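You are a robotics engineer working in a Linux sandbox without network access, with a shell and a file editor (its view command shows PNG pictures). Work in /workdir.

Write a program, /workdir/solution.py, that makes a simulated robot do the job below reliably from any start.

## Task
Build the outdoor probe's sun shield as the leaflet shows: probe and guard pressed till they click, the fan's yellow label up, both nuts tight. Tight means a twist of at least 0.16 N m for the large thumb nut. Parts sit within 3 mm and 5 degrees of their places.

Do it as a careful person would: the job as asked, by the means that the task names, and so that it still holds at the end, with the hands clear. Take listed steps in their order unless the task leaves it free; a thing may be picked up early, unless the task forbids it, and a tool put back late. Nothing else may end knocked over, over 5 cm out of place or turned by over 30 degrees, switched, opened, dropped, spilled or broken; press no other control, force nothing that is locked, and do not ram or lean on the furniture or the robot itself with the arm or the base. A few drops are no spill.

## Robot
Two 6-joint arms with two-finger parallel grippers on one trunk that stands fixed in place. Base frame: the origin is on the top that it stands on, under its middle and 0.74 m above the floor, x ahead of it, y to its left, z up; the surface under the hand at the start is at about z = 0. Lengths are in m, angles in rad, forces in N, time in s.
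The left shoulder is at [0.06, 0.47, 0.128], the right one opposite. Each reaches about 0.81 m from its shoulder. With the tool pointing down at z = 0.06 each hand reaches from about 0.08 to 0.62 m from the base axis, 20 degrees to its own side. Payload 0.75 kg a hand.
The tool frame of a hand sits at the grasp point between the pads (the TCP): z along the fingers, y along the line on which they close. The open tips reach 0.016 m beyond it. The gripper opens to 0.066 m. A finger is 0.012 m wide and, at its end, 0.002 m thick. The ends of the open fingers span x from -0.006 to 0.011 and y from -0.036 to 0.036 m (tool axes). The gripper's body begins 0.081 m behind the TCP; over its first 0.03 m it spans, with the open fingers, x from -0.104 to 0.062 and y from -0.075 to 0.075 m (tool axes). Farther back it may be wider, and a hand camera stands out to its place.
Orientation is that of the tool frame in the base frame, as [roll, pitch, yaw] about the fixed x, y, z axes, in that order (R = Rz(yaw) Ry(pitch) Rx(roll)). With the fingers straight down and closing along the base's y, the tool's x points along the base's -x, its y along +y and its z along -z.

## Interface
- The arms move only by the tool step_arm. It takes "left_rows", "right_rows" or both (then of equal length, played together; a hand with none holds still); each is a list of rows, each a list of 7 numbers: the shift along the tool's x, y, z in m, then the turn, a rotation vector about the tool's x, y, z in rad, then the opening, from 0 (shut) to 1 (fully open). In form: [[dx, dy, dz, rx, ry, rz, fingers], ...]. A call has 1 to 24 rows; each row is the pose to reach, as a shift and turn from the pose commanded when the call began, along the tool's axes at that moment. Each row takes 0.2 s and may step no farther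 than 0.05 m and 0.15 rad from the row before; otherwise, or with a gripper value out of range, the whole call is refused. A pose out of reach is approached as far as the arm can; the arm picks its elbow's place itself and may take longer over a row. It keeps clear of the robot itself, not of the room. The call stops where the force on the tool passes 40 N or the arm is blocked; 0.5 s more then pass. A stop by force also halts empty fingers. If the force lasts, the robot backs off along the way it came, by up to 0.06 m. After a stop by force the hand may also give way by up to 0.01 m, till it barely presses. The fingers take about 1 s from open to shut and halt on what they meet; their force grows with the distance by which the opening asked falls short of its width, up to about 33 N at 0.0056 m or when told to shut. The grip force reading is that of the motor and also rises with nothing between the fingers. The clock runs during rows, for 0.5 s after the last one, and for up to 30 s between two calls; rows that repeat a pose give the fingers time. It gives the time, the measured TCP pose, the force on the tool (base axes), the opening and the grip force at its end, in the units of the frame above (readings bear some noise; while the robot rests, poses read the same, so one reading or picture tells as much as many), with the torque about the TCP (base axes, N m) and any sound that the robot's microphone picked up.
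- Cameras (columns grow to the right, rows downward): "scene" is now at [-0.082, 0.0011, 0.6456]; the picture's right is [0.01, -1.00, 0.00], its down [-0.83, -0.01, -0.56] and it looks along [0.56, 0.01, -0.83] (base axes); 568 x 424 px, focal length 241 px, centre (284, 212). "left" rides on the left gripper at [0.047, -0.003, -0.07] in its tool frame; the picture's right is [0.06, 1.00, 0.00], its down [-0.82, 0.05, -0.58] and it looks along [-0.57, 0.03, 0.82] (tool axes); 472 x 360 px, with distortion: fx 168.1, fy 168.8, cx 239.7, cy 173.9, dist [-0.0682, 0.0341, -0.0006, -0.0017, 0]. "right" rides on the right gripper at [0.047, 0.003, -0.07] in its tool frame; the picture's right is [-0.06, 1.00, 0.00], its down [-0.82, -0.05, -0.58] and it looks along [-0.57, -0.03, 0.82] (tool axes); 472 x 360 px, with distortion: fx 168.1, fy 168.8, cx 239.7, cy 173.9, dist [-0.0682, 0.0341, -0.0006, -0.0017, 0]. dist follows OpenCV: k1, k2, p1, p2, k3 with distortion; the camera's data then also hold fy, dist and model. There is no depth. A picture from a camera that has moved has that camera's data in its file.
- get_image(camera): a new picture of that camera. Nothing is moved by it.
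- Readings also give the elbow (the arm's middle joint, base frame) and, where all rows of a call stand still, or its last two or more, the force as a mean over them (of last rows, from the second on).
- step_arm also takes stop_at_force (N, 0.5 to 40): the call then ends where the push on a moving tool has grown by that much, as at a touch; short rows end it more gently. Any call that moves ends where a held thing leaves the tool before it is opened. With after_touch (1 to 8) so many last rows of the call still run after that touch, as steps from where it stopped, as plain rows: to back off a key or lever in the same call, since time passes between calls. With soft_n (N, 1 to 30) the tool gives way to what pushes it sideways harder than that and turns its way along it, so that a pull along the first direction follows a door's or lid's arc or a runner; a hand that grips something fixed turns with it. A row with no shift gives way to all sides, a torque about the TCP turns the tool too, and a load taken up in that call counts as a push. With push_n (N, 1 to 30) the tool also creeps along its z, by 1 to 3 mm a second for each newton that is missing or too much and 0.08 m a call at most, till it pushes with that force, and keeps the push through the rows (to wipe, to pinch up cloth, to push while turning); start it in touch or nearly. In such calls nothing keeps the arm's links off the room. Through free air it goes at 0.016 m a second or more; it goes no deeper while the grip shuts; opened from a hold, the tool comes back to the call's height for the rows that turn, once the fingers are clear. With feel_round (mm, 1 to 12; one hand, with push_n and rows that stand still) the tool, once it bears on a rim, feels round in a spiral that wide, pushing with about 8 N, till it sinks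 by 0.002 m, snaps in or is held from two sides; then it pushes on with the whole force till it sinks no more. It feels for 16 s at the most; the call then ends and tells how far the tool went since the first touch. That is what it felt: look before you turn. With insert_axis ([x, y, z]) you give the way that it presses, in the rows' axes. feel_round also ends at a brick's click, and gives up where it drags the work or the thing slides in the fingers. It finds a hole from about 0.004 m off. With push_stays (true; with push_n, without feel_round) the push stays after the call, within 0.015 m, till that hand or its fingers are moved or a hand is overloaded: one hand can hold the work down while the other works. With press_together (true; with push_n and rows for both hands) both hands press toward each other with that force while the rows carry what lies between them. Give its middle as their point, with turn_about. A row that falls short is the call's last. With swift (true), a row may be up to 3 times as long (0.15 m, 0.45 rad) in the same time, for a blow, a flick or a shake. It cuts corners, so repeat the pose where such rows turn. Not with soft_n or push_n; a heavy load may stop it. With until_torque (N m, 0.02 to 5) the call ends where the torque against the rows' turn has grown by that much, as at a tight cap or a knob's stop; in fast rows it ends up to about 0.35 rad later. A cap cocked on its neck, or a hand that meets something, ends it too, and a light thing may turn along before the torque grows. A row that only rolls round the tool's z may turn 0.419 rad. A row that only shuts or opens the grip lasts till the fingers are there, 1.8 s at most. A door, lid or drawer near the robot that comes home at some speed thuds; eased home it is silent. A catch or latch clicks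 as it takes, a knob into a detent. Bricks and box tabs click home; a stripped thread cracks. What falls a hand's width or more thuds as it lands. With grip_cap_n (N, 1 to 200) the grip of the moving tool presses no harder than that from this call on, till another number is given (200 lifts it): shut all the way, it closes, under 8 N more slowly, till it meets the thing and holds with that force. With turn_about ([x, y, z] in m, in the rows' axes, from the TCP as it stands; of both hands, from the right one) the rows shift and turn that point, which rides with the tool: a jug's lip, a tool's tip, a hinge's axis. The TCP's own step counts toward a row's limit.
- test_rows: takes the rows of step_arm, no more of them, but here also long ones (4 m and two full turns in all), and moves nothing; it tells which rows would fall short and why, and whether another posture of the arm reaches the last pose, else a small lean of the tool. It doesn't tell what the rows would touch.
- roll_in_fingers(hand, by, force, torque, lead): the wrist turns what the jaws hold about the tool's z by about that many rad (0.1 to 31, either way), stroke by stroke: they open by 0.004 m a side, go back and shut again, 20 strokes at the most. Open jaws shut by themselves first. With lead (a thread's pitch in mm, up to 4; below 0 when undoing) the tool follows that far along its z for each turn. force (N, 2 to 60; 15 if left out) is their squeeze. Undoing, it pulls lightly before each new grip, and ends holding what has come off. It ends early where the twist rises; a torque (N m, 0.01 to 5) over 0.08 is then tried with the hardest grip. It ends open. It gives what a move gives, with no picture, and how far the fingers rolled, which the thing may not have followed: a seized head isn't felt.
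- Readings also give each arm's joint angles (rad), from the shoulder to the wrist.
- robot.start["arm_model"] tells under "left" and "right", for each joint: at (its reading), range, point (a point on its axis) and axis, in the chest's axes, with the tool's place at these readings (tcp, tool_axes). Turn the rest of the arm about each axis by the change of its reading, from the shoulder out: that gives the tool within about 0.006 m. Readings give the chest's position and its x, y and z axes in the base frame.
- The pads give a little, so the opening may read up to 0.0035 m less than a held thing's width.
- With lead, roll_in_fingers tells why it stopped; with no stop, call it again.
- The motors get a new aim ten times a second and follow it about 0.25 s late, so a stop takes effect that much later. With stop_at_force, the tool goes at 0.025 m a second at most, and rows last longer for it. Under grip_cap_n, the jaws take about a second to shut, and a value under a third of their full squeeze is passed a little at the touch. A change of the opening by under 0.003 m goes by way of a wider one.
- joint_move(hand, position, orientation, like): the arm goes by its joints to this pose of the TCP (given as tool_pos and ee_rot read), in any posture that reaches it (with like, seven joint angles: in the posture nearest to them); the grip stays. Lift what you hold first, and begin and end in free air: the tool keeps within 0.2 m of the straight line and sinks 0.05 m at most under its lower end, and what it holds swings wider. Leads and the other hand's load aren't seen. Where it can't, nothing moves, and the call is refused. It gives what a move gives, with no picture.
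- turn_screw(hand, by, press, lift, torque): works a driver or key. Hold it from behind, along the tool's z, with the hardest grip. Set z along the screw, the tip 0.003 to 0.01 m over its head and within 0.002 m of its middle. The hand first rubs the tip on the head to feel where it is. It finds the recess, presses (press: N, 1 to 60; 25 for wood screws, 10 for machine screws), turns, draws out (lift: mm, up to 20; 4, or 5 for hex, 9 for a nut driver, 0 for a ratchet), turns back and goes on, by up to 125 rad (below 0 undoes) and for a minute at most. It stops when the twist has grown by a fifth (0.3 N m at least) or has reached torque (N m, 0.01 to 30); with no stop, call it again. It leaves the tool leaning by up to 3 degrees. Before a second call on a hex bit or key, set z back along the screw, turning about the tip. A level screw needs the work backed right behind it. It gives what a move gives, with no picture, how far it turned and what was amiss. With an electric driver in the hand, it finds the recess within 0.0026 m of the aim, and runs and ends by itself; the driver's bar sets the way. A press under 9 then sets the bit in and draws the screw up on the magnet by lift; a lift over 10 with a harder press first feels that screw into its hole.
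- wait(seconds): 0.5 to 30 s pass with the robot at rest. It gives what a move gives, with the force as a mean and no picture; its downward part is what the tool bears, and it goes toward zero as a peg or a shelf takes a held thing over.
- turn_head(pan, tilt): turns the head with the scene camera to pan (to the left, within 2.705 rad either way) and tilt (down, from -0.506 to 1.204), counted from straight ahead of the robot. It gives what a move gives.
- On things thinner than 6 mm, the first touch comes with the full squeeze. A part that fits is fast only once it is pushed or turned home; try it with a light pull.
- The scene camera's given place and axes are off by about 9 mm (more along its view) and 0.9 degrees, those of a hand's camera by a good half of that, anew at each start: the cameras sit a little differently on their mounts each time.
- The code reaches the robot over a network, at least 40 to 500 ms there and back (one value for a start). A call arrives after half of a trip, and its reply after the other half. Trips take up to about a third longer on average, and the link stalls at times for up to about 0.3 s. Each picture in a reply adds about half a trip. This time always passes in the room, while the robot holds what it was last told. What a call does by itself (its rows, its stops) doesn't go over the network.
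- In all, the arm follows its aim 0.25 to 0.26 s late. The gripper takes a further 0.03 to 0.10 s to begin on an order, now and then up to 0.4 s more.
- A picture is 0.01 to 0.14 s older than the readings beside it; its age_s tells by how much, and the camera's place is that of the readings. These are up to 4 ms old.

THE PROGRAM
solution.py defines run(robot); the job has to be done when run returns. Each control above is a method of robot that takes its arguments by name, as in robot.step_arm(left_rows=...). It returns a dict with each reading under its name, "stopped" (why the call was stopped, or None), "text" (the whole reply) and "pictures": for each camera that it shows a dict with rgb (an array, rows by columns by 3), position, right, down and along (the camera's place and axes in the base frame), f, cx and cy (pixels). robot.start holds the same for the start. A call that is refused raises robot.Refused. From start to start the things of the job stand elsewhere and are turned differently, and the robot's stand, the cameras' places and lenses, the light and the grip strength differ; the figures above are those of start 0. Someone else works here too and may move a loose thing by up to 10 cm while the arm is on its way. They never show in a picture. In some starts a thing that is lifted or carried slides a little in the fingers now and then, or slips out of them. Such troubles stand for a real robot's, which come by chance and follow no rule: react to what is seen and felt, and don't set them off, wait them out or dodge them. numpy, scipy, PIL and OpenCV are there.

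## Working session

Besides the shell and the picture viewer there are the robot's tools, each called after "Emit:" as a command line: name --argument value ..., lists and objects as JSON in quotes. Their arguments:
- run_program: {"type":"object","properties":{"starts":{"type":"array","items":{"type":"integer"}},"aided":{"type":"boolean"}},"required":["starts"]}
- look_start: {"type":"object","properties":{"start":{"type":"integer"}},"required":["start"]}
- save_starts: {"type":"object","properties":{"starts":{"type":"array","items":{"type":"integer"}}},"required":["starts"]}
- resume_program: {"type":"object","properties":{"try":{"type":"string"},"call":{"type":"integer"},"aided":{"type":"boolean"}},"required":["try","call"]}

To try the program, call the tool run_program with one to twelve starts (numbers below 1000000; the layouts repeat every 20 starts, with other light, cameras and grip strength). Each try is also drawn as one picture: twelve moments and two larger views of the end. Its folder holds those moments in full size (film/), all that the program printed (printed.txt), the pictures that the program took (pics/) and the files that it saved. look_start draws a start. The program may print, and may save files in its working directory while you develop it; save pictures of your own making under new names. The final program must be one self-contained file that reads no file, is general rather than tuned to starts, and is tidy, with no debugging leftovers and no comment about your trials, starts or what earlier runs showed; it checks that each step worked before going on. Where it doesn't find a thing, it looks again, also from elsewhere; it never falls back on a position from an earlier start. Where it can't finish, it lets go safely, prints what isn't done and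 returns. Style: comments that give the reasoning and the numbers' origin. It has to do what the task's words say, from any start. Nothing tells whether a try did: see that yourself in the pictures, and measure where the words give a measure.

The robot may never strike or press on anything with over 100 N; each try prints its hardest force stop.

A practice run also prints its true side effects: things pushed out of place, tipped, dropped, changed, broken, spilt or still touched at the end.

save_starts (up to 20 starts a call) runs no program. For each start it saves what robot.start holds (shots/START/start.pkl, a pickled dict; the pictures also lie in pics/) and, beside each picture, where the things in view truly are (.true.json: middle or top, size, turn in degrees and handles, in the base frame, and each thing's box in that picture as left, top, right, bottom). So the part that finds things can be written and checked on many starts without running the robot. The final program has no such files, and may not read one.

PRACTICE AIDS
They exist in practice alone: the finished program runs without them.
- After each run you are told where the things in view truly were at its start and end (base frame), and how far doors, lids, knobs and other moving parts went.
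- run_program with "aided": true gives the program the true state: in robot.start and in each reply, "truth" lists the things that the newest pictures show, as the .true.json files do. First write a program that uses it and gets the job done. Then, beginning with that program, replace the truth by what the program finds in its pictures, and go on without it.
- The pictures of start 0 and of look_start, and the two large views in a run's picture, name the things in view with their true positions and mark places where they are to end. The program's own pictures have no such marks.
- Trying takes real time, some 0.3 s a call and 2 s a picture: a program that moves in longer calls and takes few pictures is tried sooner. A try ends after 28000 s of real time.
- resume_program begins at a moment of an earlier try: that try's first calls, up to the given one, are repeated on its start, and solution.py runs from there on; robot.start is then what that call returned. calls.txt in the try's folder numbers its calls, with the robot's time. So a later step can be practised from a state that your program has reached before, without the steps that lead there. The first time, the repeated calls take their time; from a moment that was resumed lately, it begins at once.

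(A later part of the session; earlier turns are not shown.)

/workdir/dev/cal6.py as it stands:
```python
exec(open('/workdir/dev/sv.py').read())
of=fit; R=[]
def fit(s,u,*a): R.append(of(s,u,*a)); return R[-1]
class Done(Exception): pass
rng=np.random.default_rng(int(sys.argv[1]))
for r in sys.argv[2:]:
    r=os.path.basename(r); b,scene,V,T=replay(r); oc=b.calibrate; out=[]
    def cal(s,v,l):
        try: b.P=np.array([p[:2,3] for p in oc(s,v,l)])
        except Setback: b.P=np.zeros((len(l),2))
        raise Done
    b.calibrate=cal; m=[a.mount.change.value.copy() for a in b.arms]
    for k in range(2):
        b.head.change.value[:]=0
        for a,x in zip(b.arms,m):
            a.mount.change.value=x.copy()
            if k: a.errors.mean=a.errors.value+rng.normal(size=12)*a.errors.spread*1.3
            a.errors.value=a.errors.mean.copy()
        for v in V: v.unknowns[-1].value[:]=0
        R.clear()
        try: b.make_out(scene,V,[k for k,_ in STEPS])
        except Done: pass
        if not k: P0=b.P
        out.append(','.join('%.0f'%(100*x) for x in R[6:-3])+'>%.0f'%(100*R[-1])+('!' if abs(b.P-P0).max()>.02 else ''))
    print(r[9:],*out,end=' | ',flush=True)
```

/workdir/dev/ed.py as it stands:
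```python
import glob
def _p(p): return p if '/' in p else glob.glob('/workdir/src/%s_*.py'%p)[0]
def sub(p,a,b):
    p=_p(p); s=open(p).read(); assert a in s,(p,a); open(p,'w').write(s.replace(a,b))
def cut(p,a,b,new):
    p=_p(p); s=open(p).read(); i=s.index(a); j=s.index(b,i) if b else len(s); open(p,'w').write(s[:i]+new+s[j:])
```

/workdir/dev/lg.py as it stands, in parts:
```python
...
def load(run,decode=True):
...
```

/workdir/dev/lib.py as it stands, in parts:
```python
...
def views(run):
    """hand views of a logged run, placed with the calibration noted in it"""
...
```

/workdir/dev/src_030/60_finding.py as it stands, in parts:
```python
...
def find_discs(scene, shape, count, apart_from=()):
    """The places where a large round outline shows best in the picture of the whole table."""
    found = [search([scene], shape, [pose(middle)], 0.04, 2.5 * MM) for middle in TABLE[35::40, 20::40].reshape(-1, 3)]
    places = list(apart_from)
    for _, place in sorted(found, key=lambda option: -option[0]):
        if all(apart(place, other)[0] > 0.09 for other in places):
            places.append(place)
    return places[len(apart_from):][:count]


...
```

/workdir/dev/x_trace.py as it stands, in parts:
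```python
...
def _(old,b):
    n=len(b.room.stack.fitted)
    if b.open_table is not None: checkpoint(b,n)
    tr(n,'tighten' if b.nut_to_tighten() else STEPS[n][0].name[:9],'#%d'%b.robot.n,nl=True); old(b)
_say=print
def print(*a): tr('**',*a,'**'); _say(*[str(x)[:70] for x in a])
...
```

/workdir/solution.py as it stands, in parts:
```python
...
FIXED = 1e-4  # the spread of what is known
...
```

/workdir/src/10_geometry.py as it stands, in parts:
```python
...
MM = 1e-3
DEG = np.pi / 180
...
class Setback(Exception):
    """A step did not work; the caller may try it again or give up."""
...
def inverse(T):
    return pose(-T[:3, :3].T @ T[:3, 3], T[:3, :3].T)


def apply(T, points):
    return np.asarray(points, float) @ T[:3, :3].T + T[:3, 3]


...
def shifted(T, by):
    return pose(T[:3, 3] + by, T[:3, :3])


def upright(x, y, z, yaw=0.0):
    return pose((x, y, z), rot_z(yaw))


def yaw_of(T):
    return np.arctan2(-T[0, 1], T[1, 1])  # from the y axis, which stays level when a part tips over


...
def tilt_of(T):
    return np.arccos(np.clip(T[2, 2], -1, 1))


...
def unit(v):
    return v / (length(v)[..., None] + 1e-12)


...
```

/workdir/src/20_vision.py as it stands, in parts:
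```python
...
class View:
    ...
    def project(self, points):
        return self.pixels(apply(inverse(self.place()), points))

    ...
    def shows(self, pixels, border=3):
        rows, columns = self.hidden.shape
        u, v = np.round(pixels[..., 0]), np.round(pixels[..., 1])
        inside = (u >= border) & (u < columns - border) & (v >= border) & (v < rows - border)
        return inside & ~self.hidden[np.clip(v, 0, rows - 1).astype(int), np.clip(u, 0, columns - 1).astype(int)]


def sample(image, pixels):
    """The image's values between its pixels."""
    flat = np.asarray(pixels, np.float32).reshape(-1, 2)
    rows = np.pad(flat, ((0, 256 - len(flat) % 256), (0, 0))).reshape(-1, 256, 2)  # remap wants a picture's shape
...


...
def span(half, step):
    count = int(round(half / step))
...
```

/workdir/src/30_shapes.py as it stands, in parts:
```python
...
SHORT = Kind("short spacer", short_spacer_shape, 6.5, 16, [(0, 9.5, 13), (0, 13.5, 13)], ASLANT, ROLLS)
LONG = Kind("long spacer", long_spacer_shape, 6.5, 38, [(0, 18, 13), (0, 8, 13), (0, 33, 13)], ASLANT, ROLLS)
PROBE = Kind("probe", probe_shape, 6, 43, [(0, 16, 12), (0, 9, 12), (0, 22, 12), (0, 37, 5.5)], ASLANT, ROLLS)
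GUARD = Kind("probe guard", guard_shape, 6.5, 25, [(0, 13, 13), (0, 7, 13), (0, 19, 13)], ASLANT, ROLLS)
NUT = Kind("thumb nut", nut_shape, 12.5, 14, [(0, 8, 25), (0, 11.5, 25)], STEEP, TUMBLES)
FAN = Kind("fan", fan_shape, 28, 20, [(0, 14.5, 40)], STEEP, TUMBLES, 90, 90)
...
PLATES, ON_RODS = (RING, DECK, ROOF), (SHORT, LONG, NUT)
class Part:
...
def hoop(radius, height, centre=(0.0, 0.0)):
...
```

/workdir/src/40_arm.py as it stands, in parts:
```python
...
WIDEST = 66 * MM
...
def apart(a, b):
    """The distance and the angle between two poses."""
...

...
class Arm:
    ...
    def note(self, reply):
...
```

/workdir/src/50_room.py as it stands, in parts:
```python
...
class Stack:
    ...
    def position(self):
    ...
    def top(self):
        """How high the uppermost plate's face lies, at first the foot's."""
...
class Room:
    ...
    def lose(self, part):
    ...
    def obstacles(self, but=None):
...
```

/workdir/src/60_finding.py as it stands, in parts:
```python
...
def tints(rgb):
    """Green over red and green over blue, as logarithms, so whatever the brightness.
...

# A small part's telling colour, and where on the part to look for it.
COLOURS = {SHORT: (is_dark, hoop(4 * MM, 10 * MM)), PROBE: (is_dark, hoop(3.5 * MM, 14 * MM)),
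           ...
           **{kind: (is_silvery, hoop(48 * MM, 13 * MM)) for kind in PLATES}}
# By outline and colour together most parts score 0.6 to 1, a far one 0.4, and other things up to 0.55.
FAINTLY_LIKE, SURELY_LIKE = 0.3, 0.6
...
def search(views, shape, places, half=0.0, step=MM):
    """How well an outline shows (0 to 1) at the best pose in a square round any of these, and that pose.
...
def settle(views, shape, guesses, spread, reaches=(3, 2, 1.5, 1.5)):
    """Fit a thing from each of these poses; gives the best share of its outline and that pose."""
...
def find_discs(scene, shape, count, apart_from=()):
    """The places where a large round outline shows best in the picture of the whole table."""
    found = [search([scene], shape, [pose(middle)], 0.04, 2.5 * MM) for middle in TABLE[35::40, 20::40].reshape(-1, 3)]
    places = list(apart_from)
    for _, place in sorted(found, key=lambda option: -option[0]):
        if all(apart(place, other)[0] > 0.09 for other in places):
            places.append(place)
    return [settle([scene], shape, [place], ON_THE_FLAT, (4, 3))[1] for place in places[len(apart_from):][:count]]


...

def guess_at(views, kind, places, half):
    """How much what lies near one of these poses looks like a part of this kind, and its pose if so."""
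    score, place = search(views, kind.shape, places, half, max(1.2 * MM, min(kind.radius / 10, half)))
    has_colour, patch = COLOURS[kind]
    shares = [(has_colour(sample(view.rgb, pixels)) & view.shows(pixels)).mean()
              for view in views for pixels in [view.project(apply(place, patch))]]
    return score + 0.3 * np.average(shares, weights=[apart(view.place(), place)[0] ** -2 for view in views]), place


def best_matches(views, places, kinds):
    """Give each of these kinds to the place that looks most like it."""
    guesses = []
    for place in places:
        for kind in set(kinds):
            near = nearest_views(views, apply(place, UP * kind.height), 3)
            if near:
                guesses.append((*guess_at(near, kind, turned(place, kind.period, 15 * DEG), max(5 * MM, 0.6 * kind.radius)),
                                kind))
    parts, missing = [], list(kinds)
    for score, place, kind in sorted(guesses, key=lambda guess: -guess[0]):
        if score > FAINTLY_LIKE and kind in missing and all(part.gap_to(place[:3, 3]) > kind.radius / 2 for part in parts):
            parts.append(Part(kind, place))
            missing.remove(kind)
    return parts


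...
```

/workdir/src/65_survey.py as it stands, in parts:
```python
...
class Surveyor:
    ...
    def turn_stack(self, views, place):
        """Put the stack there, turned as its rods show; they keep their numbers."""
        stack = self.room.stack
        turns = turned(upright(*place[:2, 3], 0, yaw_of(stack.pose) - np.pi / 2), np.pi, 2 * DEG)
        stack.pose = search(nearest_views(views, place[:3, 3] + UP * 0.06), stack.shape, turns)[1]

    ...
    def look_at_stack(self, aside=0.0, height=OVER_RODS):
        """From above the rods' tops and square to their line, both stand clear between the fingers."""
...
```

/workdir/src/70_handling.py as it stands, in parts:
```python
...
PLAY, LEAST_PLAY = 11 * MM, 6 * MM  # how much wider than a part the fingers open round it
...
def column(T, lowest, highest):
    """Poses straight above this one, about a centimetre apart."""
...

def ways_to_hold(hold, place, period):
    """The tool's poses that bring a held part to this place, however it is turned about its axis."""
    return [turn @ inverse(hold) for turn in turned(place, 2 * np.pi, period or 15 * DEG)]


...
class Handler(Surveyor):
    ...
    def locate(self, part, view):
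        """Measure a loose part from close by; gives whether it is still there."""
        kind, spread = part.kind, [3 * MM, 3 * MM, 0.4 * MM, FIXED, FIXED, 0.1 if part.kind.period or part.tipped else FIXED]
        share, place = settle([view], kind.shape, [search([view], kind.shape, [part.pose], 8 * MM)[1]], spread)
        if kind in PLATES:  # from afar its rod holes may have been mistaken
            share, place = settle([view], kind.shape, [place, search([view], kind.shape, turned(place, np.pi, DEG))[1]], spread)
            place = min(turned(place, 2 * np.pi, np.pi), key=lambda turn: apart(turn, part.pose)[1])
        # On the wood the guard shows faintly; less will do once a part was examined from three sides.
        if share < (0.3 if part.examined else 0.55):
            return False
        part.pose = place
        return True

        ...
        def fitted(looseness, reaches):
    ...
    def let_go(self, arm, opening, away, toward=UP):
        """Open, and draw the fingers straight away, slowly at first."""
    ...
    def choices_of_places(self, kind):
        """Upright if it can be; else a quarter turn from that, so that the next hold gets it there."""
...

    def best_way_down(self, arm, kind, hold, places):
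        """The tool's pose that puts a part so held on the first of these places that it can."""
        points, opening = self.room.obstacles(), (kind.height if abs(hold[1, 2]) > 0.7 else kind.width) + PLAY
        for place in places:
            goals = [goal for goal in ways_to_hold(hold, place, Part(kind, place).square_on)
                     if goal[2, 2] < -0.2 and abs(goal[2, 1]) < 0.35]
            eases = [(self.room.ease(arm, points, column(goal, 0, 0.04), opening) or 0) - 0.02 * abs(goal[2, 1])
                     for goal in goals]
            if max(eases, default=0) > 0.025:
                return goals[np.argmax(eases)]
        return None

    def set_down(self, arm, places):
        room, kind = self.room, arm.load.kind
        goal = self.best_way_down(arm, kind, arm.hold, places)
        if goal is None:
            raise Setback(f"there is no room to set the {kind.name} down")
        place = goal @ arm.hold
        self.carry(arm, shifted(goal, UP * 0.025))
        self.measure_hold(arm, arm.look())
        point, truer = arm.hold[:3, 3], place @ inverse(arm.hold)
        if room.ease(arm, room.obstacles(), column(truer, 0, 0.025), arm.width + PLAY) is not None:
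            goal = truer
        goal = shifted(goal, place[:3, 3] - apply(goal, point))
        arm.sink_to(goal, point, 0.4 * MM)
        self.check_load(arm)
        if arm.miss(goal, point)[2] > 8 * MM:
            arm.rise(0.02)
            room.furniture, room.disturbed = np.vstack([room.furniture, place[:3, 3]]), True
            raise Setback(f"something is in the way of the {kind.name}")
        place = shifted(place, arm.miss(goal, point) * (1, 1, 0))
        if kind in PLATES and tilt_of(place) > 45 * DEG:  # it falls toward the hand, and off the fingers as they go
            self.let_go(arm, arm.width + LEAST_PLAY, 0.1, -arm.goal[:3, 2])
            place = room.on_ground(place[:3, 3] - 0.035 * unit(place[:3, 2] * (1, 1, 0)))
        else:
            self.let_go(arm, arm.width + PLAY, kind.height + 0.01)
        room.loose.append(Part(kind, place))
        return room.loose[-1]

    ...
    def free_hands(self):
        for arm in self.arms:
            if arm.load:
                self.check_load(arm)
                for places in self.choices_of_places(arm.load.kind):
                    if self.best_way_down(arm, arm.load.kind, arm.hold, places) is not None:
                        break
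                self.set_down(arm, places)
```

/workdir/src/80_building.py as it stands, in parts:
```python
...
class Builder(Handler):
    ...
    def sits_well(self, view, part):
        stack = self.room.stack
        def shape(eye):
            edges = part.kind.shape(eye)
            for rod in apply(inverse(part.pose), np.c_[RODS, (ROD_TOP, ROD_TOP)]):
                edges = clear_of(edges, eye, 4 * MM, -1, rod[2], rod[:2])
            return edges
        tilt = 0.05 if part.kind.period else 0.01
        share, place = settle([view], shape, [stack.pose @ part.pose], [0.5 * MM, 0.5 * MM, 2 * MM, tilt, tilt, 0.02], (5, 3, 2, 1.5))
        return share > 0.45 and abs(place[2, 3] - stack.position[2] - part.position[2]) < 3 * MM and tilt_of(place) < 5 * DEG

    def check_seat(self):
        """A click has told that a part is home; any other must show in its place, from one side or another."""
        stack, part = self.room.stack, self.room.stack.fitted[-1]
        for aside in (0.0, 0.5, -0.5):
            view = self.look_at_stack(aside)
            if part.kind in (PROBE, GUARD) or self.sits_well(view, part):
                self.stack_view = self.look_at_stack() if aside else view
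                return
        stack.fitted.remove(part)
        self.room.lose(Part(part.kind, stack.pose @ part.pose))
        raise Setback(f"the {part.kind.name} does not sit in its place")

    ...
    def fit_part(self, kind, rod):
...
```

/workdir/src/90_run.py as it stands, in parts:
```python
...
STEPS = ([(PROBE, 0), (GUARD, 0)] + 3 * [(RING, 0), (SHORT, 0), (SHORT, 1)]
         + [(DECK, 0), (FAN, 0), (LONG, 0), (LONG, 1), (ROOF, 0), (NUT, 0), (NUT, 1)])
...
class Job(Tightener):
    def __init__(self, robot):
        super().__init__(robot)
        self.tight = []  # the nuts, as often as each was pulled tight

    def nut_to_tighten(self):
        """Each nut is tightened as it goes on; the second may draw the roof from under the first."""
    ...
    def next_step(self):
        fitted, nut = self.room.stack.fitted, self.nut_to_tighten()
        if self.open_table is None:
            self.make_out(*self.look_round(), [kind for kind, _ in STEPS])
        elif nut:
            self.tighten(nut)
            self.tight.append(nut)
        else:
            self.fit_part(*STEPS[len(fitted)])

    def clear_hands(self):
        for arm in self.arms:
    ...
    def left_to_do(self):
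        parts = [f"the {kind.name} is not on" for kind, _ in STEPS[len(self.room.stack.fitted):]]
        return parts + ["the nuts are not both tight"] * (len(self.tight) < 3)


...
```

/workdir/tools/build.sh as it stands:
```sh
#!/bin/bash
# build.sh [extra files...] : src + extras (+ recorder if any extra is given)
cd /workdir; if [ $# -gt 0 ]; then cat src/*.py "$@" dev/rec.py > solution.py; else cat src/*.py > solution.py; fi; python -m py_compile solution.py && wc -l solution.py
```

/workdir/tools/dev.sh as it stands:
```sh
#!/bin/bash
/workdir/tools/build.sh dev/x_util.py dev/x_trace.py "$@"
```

```bash
cd /workdir; pkill -f cal6.py; cat > /tmp/e.py <<'E'
exec(open('dev/ed.py').read())
sub('65','''        landmarks = [(shape, settle([scene], shape, [place], ON_THE_FLAT, (4, 3, 2))[1]) for shape, place in landmarks]
''','')
sub('60','''    return places[len(apart_from):][:count]''','''    return [settle([scene], shape, [place], ON_THE_FLAT, (4, 3))[1] for place in places[len(apart_from):][:count]]''')
s=open('dev/cal6.py').read().replace("R[:-3]","R[6:-3]"); open('dev/cal6.py','w').write(s)
E
python /tmp/e.py; export OMP_NUM_THREADS=1; (python dev/cal6.py 1 runs/031* runs/030* > /tmp/o1 2>&1 &  python dev/cal6.py 2 runs/029* runs/028* runs/026* > /tmp/o2 2>&1 &) ; sleep 5; cat > /tmp/e.py <<'E'
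exec(open('dev/ed.py').read())
# lying parts: a stable yaw
sub('10','''    return np.arctan2(-T[0, 1], T[1, 1])  # from the y axis, which stays level when a part tips over''','''    """How a thing is turned; for one on its side, where its own axis points."""
    return np.arctan2(T[1, 2], T[0, 2]) if abs(T[2, 2]) < 0.5 else np.arctan2(-T[0, 1], T[1, 1])''')
# the fan's label
cut('60',"# A small part's telling colour","# By outline and colour",'''# A part's telling colours, and where on the part to look for them.
LABEL = (is_golden, hoop(4 * MM, 20 * MM))
COLOURS = {SHORT: [(is_dark, hoop(4 * MM, 10 * MM))], PROBE: [(is_dark, hoop(3.5 * MM, 14 * MM))],
           GUARD: [(is_golden, hoop(3 * MM, 14 * MM))], NUT: [(is_golden, hoop(8 * MM, 12 * MM))],
           FAN: [(is_black, hoop(19 * MM, 10 * MM)), LABEL], LONG: [(is_silvery, hoop(4.8 * MM, 38 * MM))],
           **{kind: [(is_silvery, hoop(48 * MM, 13 * MM))] for kind in PLATES}}
''')
cut('60','''def guess_at(''','''def best_matches''','''def colour_share(view, place, colour):
    has_colour, patch = colour
    pixels = view.project(apply(place, patch))
    facing_away = colour is LABEL and apply(inverse(place), view.place()[:3, 3])[2] < FAN.height
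    return 0.0 if facing_away else (has_colour(sample(view.rgb, pixels)) & view.shows(pixels)).mean()


def guess_at(views, kind, places, half):
    """How much what lies near one of these poses looks like a part of this kind, and its pose if so."""
    score, place = search(views, kind.shape, places, half, max(1.2 * MM, min(kind.radius / 10, half)))
    shares = [np.mean([colour_share(view, place, colour) for colour in COLOURS[kind]]) for view in views]
    return score + 0.3 * np.average(shares, weights=[apart(view.place(), place)[0] ** -2 for view in views]), place


def label_missing(view, kind, place):
    """Whether this is the fan, meant to be upright, and yet shows no yellow on top."""
    return kind is FAN and tilt_of(place) < 30 * DEG and colour_share(view, place, LABEL) < 0.3


''')
sub('70','''        if share < (0.3 if part.examined else 0.55):''','''        if share < (0.3 if part.examined else 0.55) or label_missing(view, kind, place):''')
E
python /tmp/e.py; cat > /tmp/a.py <<'E'
exec(open('/workdir/dev/lib.py').read())
for r in sorted(glob.glob('runs/030*')+glob.glob('runs/028*')):
    r=os.path.basename(r); out=[]
    for v in views(r):
        f=[t for t in v.truth if t['name']=='small fan']
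        if not f or not (v.tag=='take' and v.note['done']==12 or v.tag=='look_at_stack' and v.note['done']==13): continue
        t=f[0]; p=upright(*t['centre'][:2],t['centre'][2]-.01,t['yaw']*DEG)
        s,p=settle([v],fan_shape,[search([v],fan_shape,[p],.014)[1]],[.003,.003,.001,FIXED,FIXED,.05])
        c=sample(v.rgb,v.project(apply(p,LABEL[1])))
        out.append('%s%.0f L%.1f t%.2f'%(v.tag[0],100*s,colour_share(v,p,LABEL),np.median(tints(c)[1])))
    print(r[9:],*out,end=' | ')
E
python /tmp/a.py; echo; cat /tmp/o1; echo; cat /tmp/o2
```

```text
Traceback (most recent call last):
  File "/tmp/a.py", line 6, in <module>
    if not f or not (v.tag=='take' and v.note['done']==12 or v.tag=='look_at_stack' and v.note['done']==13): continue
                                                                                        ~~~~~~^^^^^^^^
KeyError: 'done'
```

```bash
cd /workdir; sed -i "s/v.note\['done'\]/v.note.get('done')/g; s/+glob.glob('runs\/028\*')//" /tmp/a.py; OMP_NUM_THREADS=1 python /tmp/a.py; sleep 200; echo; cat /tmp/o1; echo; cat /tmp/o2
```

```text
149 t83 L1.0 t1.13 t85 L1.0 t1.19 l48 L1.0 t1.24 | 150 t80 L1.0 t1.21 t77 L1.0 t1.23 l65 L1.0 t1.23 | 151 t72 L1.0 t1.11 l63 L1.0 t1.06 | 152 t75 L1.0 t1.29 t85 L1.0 t1.22 l67 L1.0 t1.24 | 153 t72 L1.0 t1.10 t92 L1.0 t1.18 l72 L1.0 t1.15 | 154 | 156 t75 L1.0 t1.15 l62 L1.0 t1.21 | 158 t78 L1.0 t1.21 t88 L1.0 t1.23 l70 L1.0 t1.05 | 161 t78 L1.0 t0.96 l67 L1.0 t1.21 | 162 t87 L1.0 t1.09 l67 L1.0 t1.19 | 
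157 95,13,7,19,14,10,9,75>97 95,10,9,10,9,11,9,17,7,8,8,9,18,8,11,9,74>97 | 159 94,76>98 94,76>97 | 160 82,81>98 20,11,25,31,19,17,82,81>98 | 163 94,80>97 94,80>97 | 164 94,79>96 94,79>96 | 
140 91,80>98 91,9,8,8,7,9,10,11,7,9,7,9,8,8,9,10,80>98 | 141 97,72>98 97,72>98 | 142 97,78>97 97,9,8,11,8,11,13,78>97 | 144 99,74>96 99,75>96 | 145 99,76>97 99,50,13,12,48,28,75>97 | 146 99,85>98 11,11,15,12,5,15,24,16,13,10,14,9,22,10,7,9,7,8,9,23,6,15,9,6,43,9,16,85>80! | 
```

```bash
cd /workdir; cat > /tmp/e.py <<'E'
exec(open('dev/ed.py').read())
cut('70','''    def best_way_down(''','''        place = goal @ arm.hold
''','''    def best_way_down(self, arm, kind, hold, places):
        """The tool's pose that puts a part so held on the first of these places that it can."""
        def ease(goal):
            if on_edge(kind, goal @ hold):
                return self.room.ease(arm, points, [shifted(goal, backward_of(goal) * by) for by in span(0.05, 0.01) + 0.05], WIDEST)
            return self.room.ease(arm, points, column(goal, 0, 0.04), opening)

        points, opening = self.room.obstacles(), (kind.height if abs(hold[1, 2]) > 0.7 else kind.width) + PLAY
        for place in places:
            goals = [goal for goal in ways_to_hold(hold, place, Part(kind, place).square_on)
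                     if goal[2, 2] < -0.2 and abs(goal[2, 1]) < 0.35]
            eases = [(ease(goal) or 0) - 0.02 * abs(goal[2, 1]) for goal in goals]
            if max(eases, default=0) > 0.025:
                return goals[np.argmax(eases)]
        return None

    def set_down(self, arm, places=()):
        """Put the load on one of these places, else on any free one, else back where it came from."""
        room, kind = self.room, arm.load.kind
        goals = (self.best_way_down(arm, kind, arm.hold, choice)
                 for choice in itertools.chain([places], self.choices_of_places(kind)))
        goal = next((goal for goal in goals if goal is not None), arm.load.pose @ inverse(arm.hold))
''')
cut('70','''        if kind in PLATES and tilt_of(place) > 45 * DEG:''','''        room.loose.append(Part(kind, place))''','''        if on_edge(kind, place):  # it falls toward the hand, and off the fingers as they go
            self.let_go(arm, WIDEST, 0.1, backward_of(arm.goal))
            room.lose(Part(kind, place))
            raise Setback(f"the {kind.name} was tipped over and has to be found anew")
        self.let_go(arm, arm.width + PLAY, kind.height + 0.01)
''')
cut('70','''                for places in self.choices_of_places(arm.load.kind):''',None,'''                self.set_down(arm)
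''')
sub('70','''def ways_to_hold(''','''def backward_of(tool):
    return -unit(tool[:3, 2] * (1, 1, 0))


def on_edge(kind, place):
    return kind in PLATES and abs(place[2, 2]) < 0.5


def ways_to_hold(''')
sub('70','for by in span(0.05, 0.01) + 0.05]','for by in np.linspace(0, 0.1, 9)]')
sub('70','''                return self.room.ease(arm, points, [shifted(goal, backward_of(goal) * by) for by in np.linspace(0, 0.1, 9)], WIDEST)''','''                way = [shifted(goal, backward_of(goal) * by) for by in np.linspace(0, 0.1, 9)]
                return self.room.ease(arm, points, way, WIDEST)''')
cut('80','''        tilt = 0.05 if part.kind.period''','''    def check_seat''','''
        tilt = 0.05 if part.kind.period else 0.01
        share, place = settle([view], shape, [stack.pose @ part.pose], [0.5 * MM, 0.5 * MM, 2 * MM, tilt, tilt, 0.02],
                              (5, 3, 2, 1.5))
        return (share > 0.45 and abs(place[2, 3] - part.position[2]) < 3 * MM and tilt_of(place) < 5 * DEG
                and not label_missing(view, part.kind, place))

''')
sub('80','''        stack = self.room.stack
        def shape(eye):''','''        stack = self.room.stack

        def shape(eye):''')
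sub('90','''        self.tight = []  # the nuts, as often as each was pulled tight
''','''        self.tight = []  # the nuts, as often as each was pulled tight
        self.faults = ["the shield is not looked over"]
''')
sub('90','''        else:
            self.fit_part(*STEPS[len(fitted)])
''','''        elif len(fitted) < len(STEPS):
            self.fit_part(*STEPS[len(fitted)])
        else:
            self.look_over()

    def look_over(self):
        """The roof and the nuts lie at their heights only if all below them is in its place too."""
        views = [self.look_at_stack(aside) for aside in (0.0, 0.5, -0.5)]
        self.faults = [f"the {part.kind.name} is not seen in its place" for part in self.room.stack.fitted[-3:]
                       if not any(self.sits_well(view, part) for view in views)]
''')
sub('90','''* (len(self.tight) < 3)''','''* (len(self.tight) < 3) or self.faults''')
sub('dev/x_trace.py',"'tighten' if b.nut_to_tighten() else STEPS[n][0].name[:9]","'tighten' if b.nut_to_tighten() else STEPS[n][0].name[:9] if n<18 else 'final'")
E
python /tmp/e.py; tools/dev.sh; cat /tmp/o1 | cut -c150-; echo; cat /tmp/o2 | cut -c300-; pgrep -f cal6.py; cat dev/plan2.py | head -40
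```

```text
2408 solution.py
80>97 94,80>97 | 164 94,79>96 94,79>96 | 165 96,81>98 96,79>98 | 


9922
9923
# offline feasibility of fallen parts on or beside the stack: seed, where, kinds
exec(open('/workdir/dev/plan.py').read())
rnd=np.random.default_rng(int(sys.argv[1])); where=sys.argv[2]
for arg in sys.argv[3:]:
    n,tilt=map(int,arg.split(':')); kind,rod=STEPS[n]; out=[]; t=time.process_time()
    for r in ('149','151','153','161'):
        b=load_ck('030_start%s/ck_*_%d.pkl'%(r,n)); fake(b,out); room=b.room; st=room.stack
        room.loose=[p for p in room.loose if p.kind is not kind]; P=room.obstacles(); P=P[P[:,2]>(st.top+.002 if where=='top' else 0)]; tree=KDTree(P[:,:2])
        while True:
            rad=rnd.uniform(.018 if n<2 else .03,.058 if n<2 else .047) if where=='top' else rnd.uniform(.07,.09+kind.radius); s=st.position+rot_z(rnd.uniform(0,6.28))@(rad,0,0)
            p=Part(kind,(pose(s+UP*st.top) if where=='top' else room.on_ground(s))@upright(0,0,0,rnd.uniform(0,6.28))@kind.resting(tilt*DEG))
            if tree.query(p.hull()[:,:2])[0].min()>.002 and tree.query(p.middle[:2])[0]>.007 and (where=='top' or length((p.hull()-st.position)[:,:2]).min()>.065): break
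        room.loose.append(p); o=len(out); step(b,out,kind,rod); out[o]=' | '
    print(where,kind.name,n,tilt,'%.0fs'%(time.process_time()-t),re.sub(r'\(.*?\)','',''.join(out)),flush=True)
```

```bash
cd /workdir; export OMP_NUM_THREADS=1; cat dev/plan.py | head -40; timeout 400 python dev/plan.py runs/030_start152 2>&1 | tail -5 | cut -c1-900; cat /tmp/o1 | cut -c200-; echo; cat /tmp/o2 | cut -c280-; pkill -f cal6.py
```

```text
# offline feasibility: plays the whole job on a surveyed room without a robot
exec(open('/workdir/dev/lib.py').read())
def fake(b,out):
    room=b.room; room.stack.measured=True; room.ruled_out=[]
    def take(arm,g):
        k=g.part.kind; gp=room.gaps(room.obstacles(but=g.part),column(g.pose,0,.03),g.opening)[0]; sp=arm.spare_reach(g.pose)
        out.append(('' if arm is b.left else 'R')+('/%.0f'%(g.lean/DEG) if g.lean!=k.leans[0] and arm is b.left or g.lean>.6 else '')+'e'*int(g.endwise)+('^' if g.doubt()>1e-4 else '')+('g%.1f'%(gp*1e3) if gp<.002 else '')+('s%.0f'%(sp*1e3) if sp<.025 else ''))
        arm.load,arm.width,arm.hold=g.part,g.width,g.hold_from(g.pose); room.loose.remove(g.part)
    def set_down(arm,places):
        kind=arm.load.kind; place=b.best_way_down(arm,kind,arm.hold,places)@arm.hold; out.append('>'+'t%.0f'%(tilt_of(place)/DEG)*int(tilt_of(place)>.1))
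        if kind in PLATES and tilt_of(place)>45*DEG: place=room.on_ground(place[:3,3]-.035*unit(place[:3,2]*(1,1,0)))
        room.loose.append(Part(kind,place)); arm.load=None; return room.loose[-1]
    b.take,b.set_down=take,set_down
def step(b,out,kind,rod):
    room=b.room; out.append(' '+NAME[kind].split()[-1][:2] if kind not in (SHORT,LONG) else ' '+kind.name[0].upper())
    try: kind is ROOF and b.make_way_for_roof(); b.fetch(kind,rod); seat,short=b.best_way_on(kind,rod,b.left.hold); sp=b.left.spare_reach(shifted(room.stack.pose@seat@inverse(b.left.hold),UP*room.stack.seat_of(kind,rod)[1])); out.append(('+%.0f'%(short*1e3) if short else '')+('e%.0f'%(sp*1e3) if sp<.03 else ''))
    except Setback as e: out.append('FAIL:'+str(e)[:22]+''.join(fmt(p.position*1e3,0) for p in room.loose+room.lost if p.kind is kind)); seat=room.stack.seat_of(kind,rod)[0]
    return Part(kind,seat)
if sys.argv[0].endswith('plan.py'):
  for r in sys.argv[1:]:
    b=load_ck(os.path.basename(r)+'/ck_*_45_0.pkl'); out=[]; t=time.process_time(); fake(b,out)
    for kind,rod in STEPS: b.room.stack.fitted.append(step(b,out,kind,rod))
    print(r[14:],'%.0fs'%(time.process_time()-t),''.join(out),flush=True)
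152 59s  pr gu ri+15 S+10 S+10 ri+20 S+5 SR>+5 ri+5 SR> SR/40>+5 de faR> L+10 LR>+10 ro/10>/40 nu nu/20g1.1
>98 96,79>98 | 166 96,86>98 96,86>98 | 149 98,79>98 6,14,5,12,44,52,16,11,98,79>98 | 

94,80>98 94,79>98 | 123 96,80>98 96,80>98 | 124 96,77>98 96,78>98 | 
```

```bash
cd /workdir; tools/dev.sh; rm -rf dev/src_032; cp -r src dev/src_032; rm -rf runs/00* runs/01*
```

```text
2408 solution.py
```

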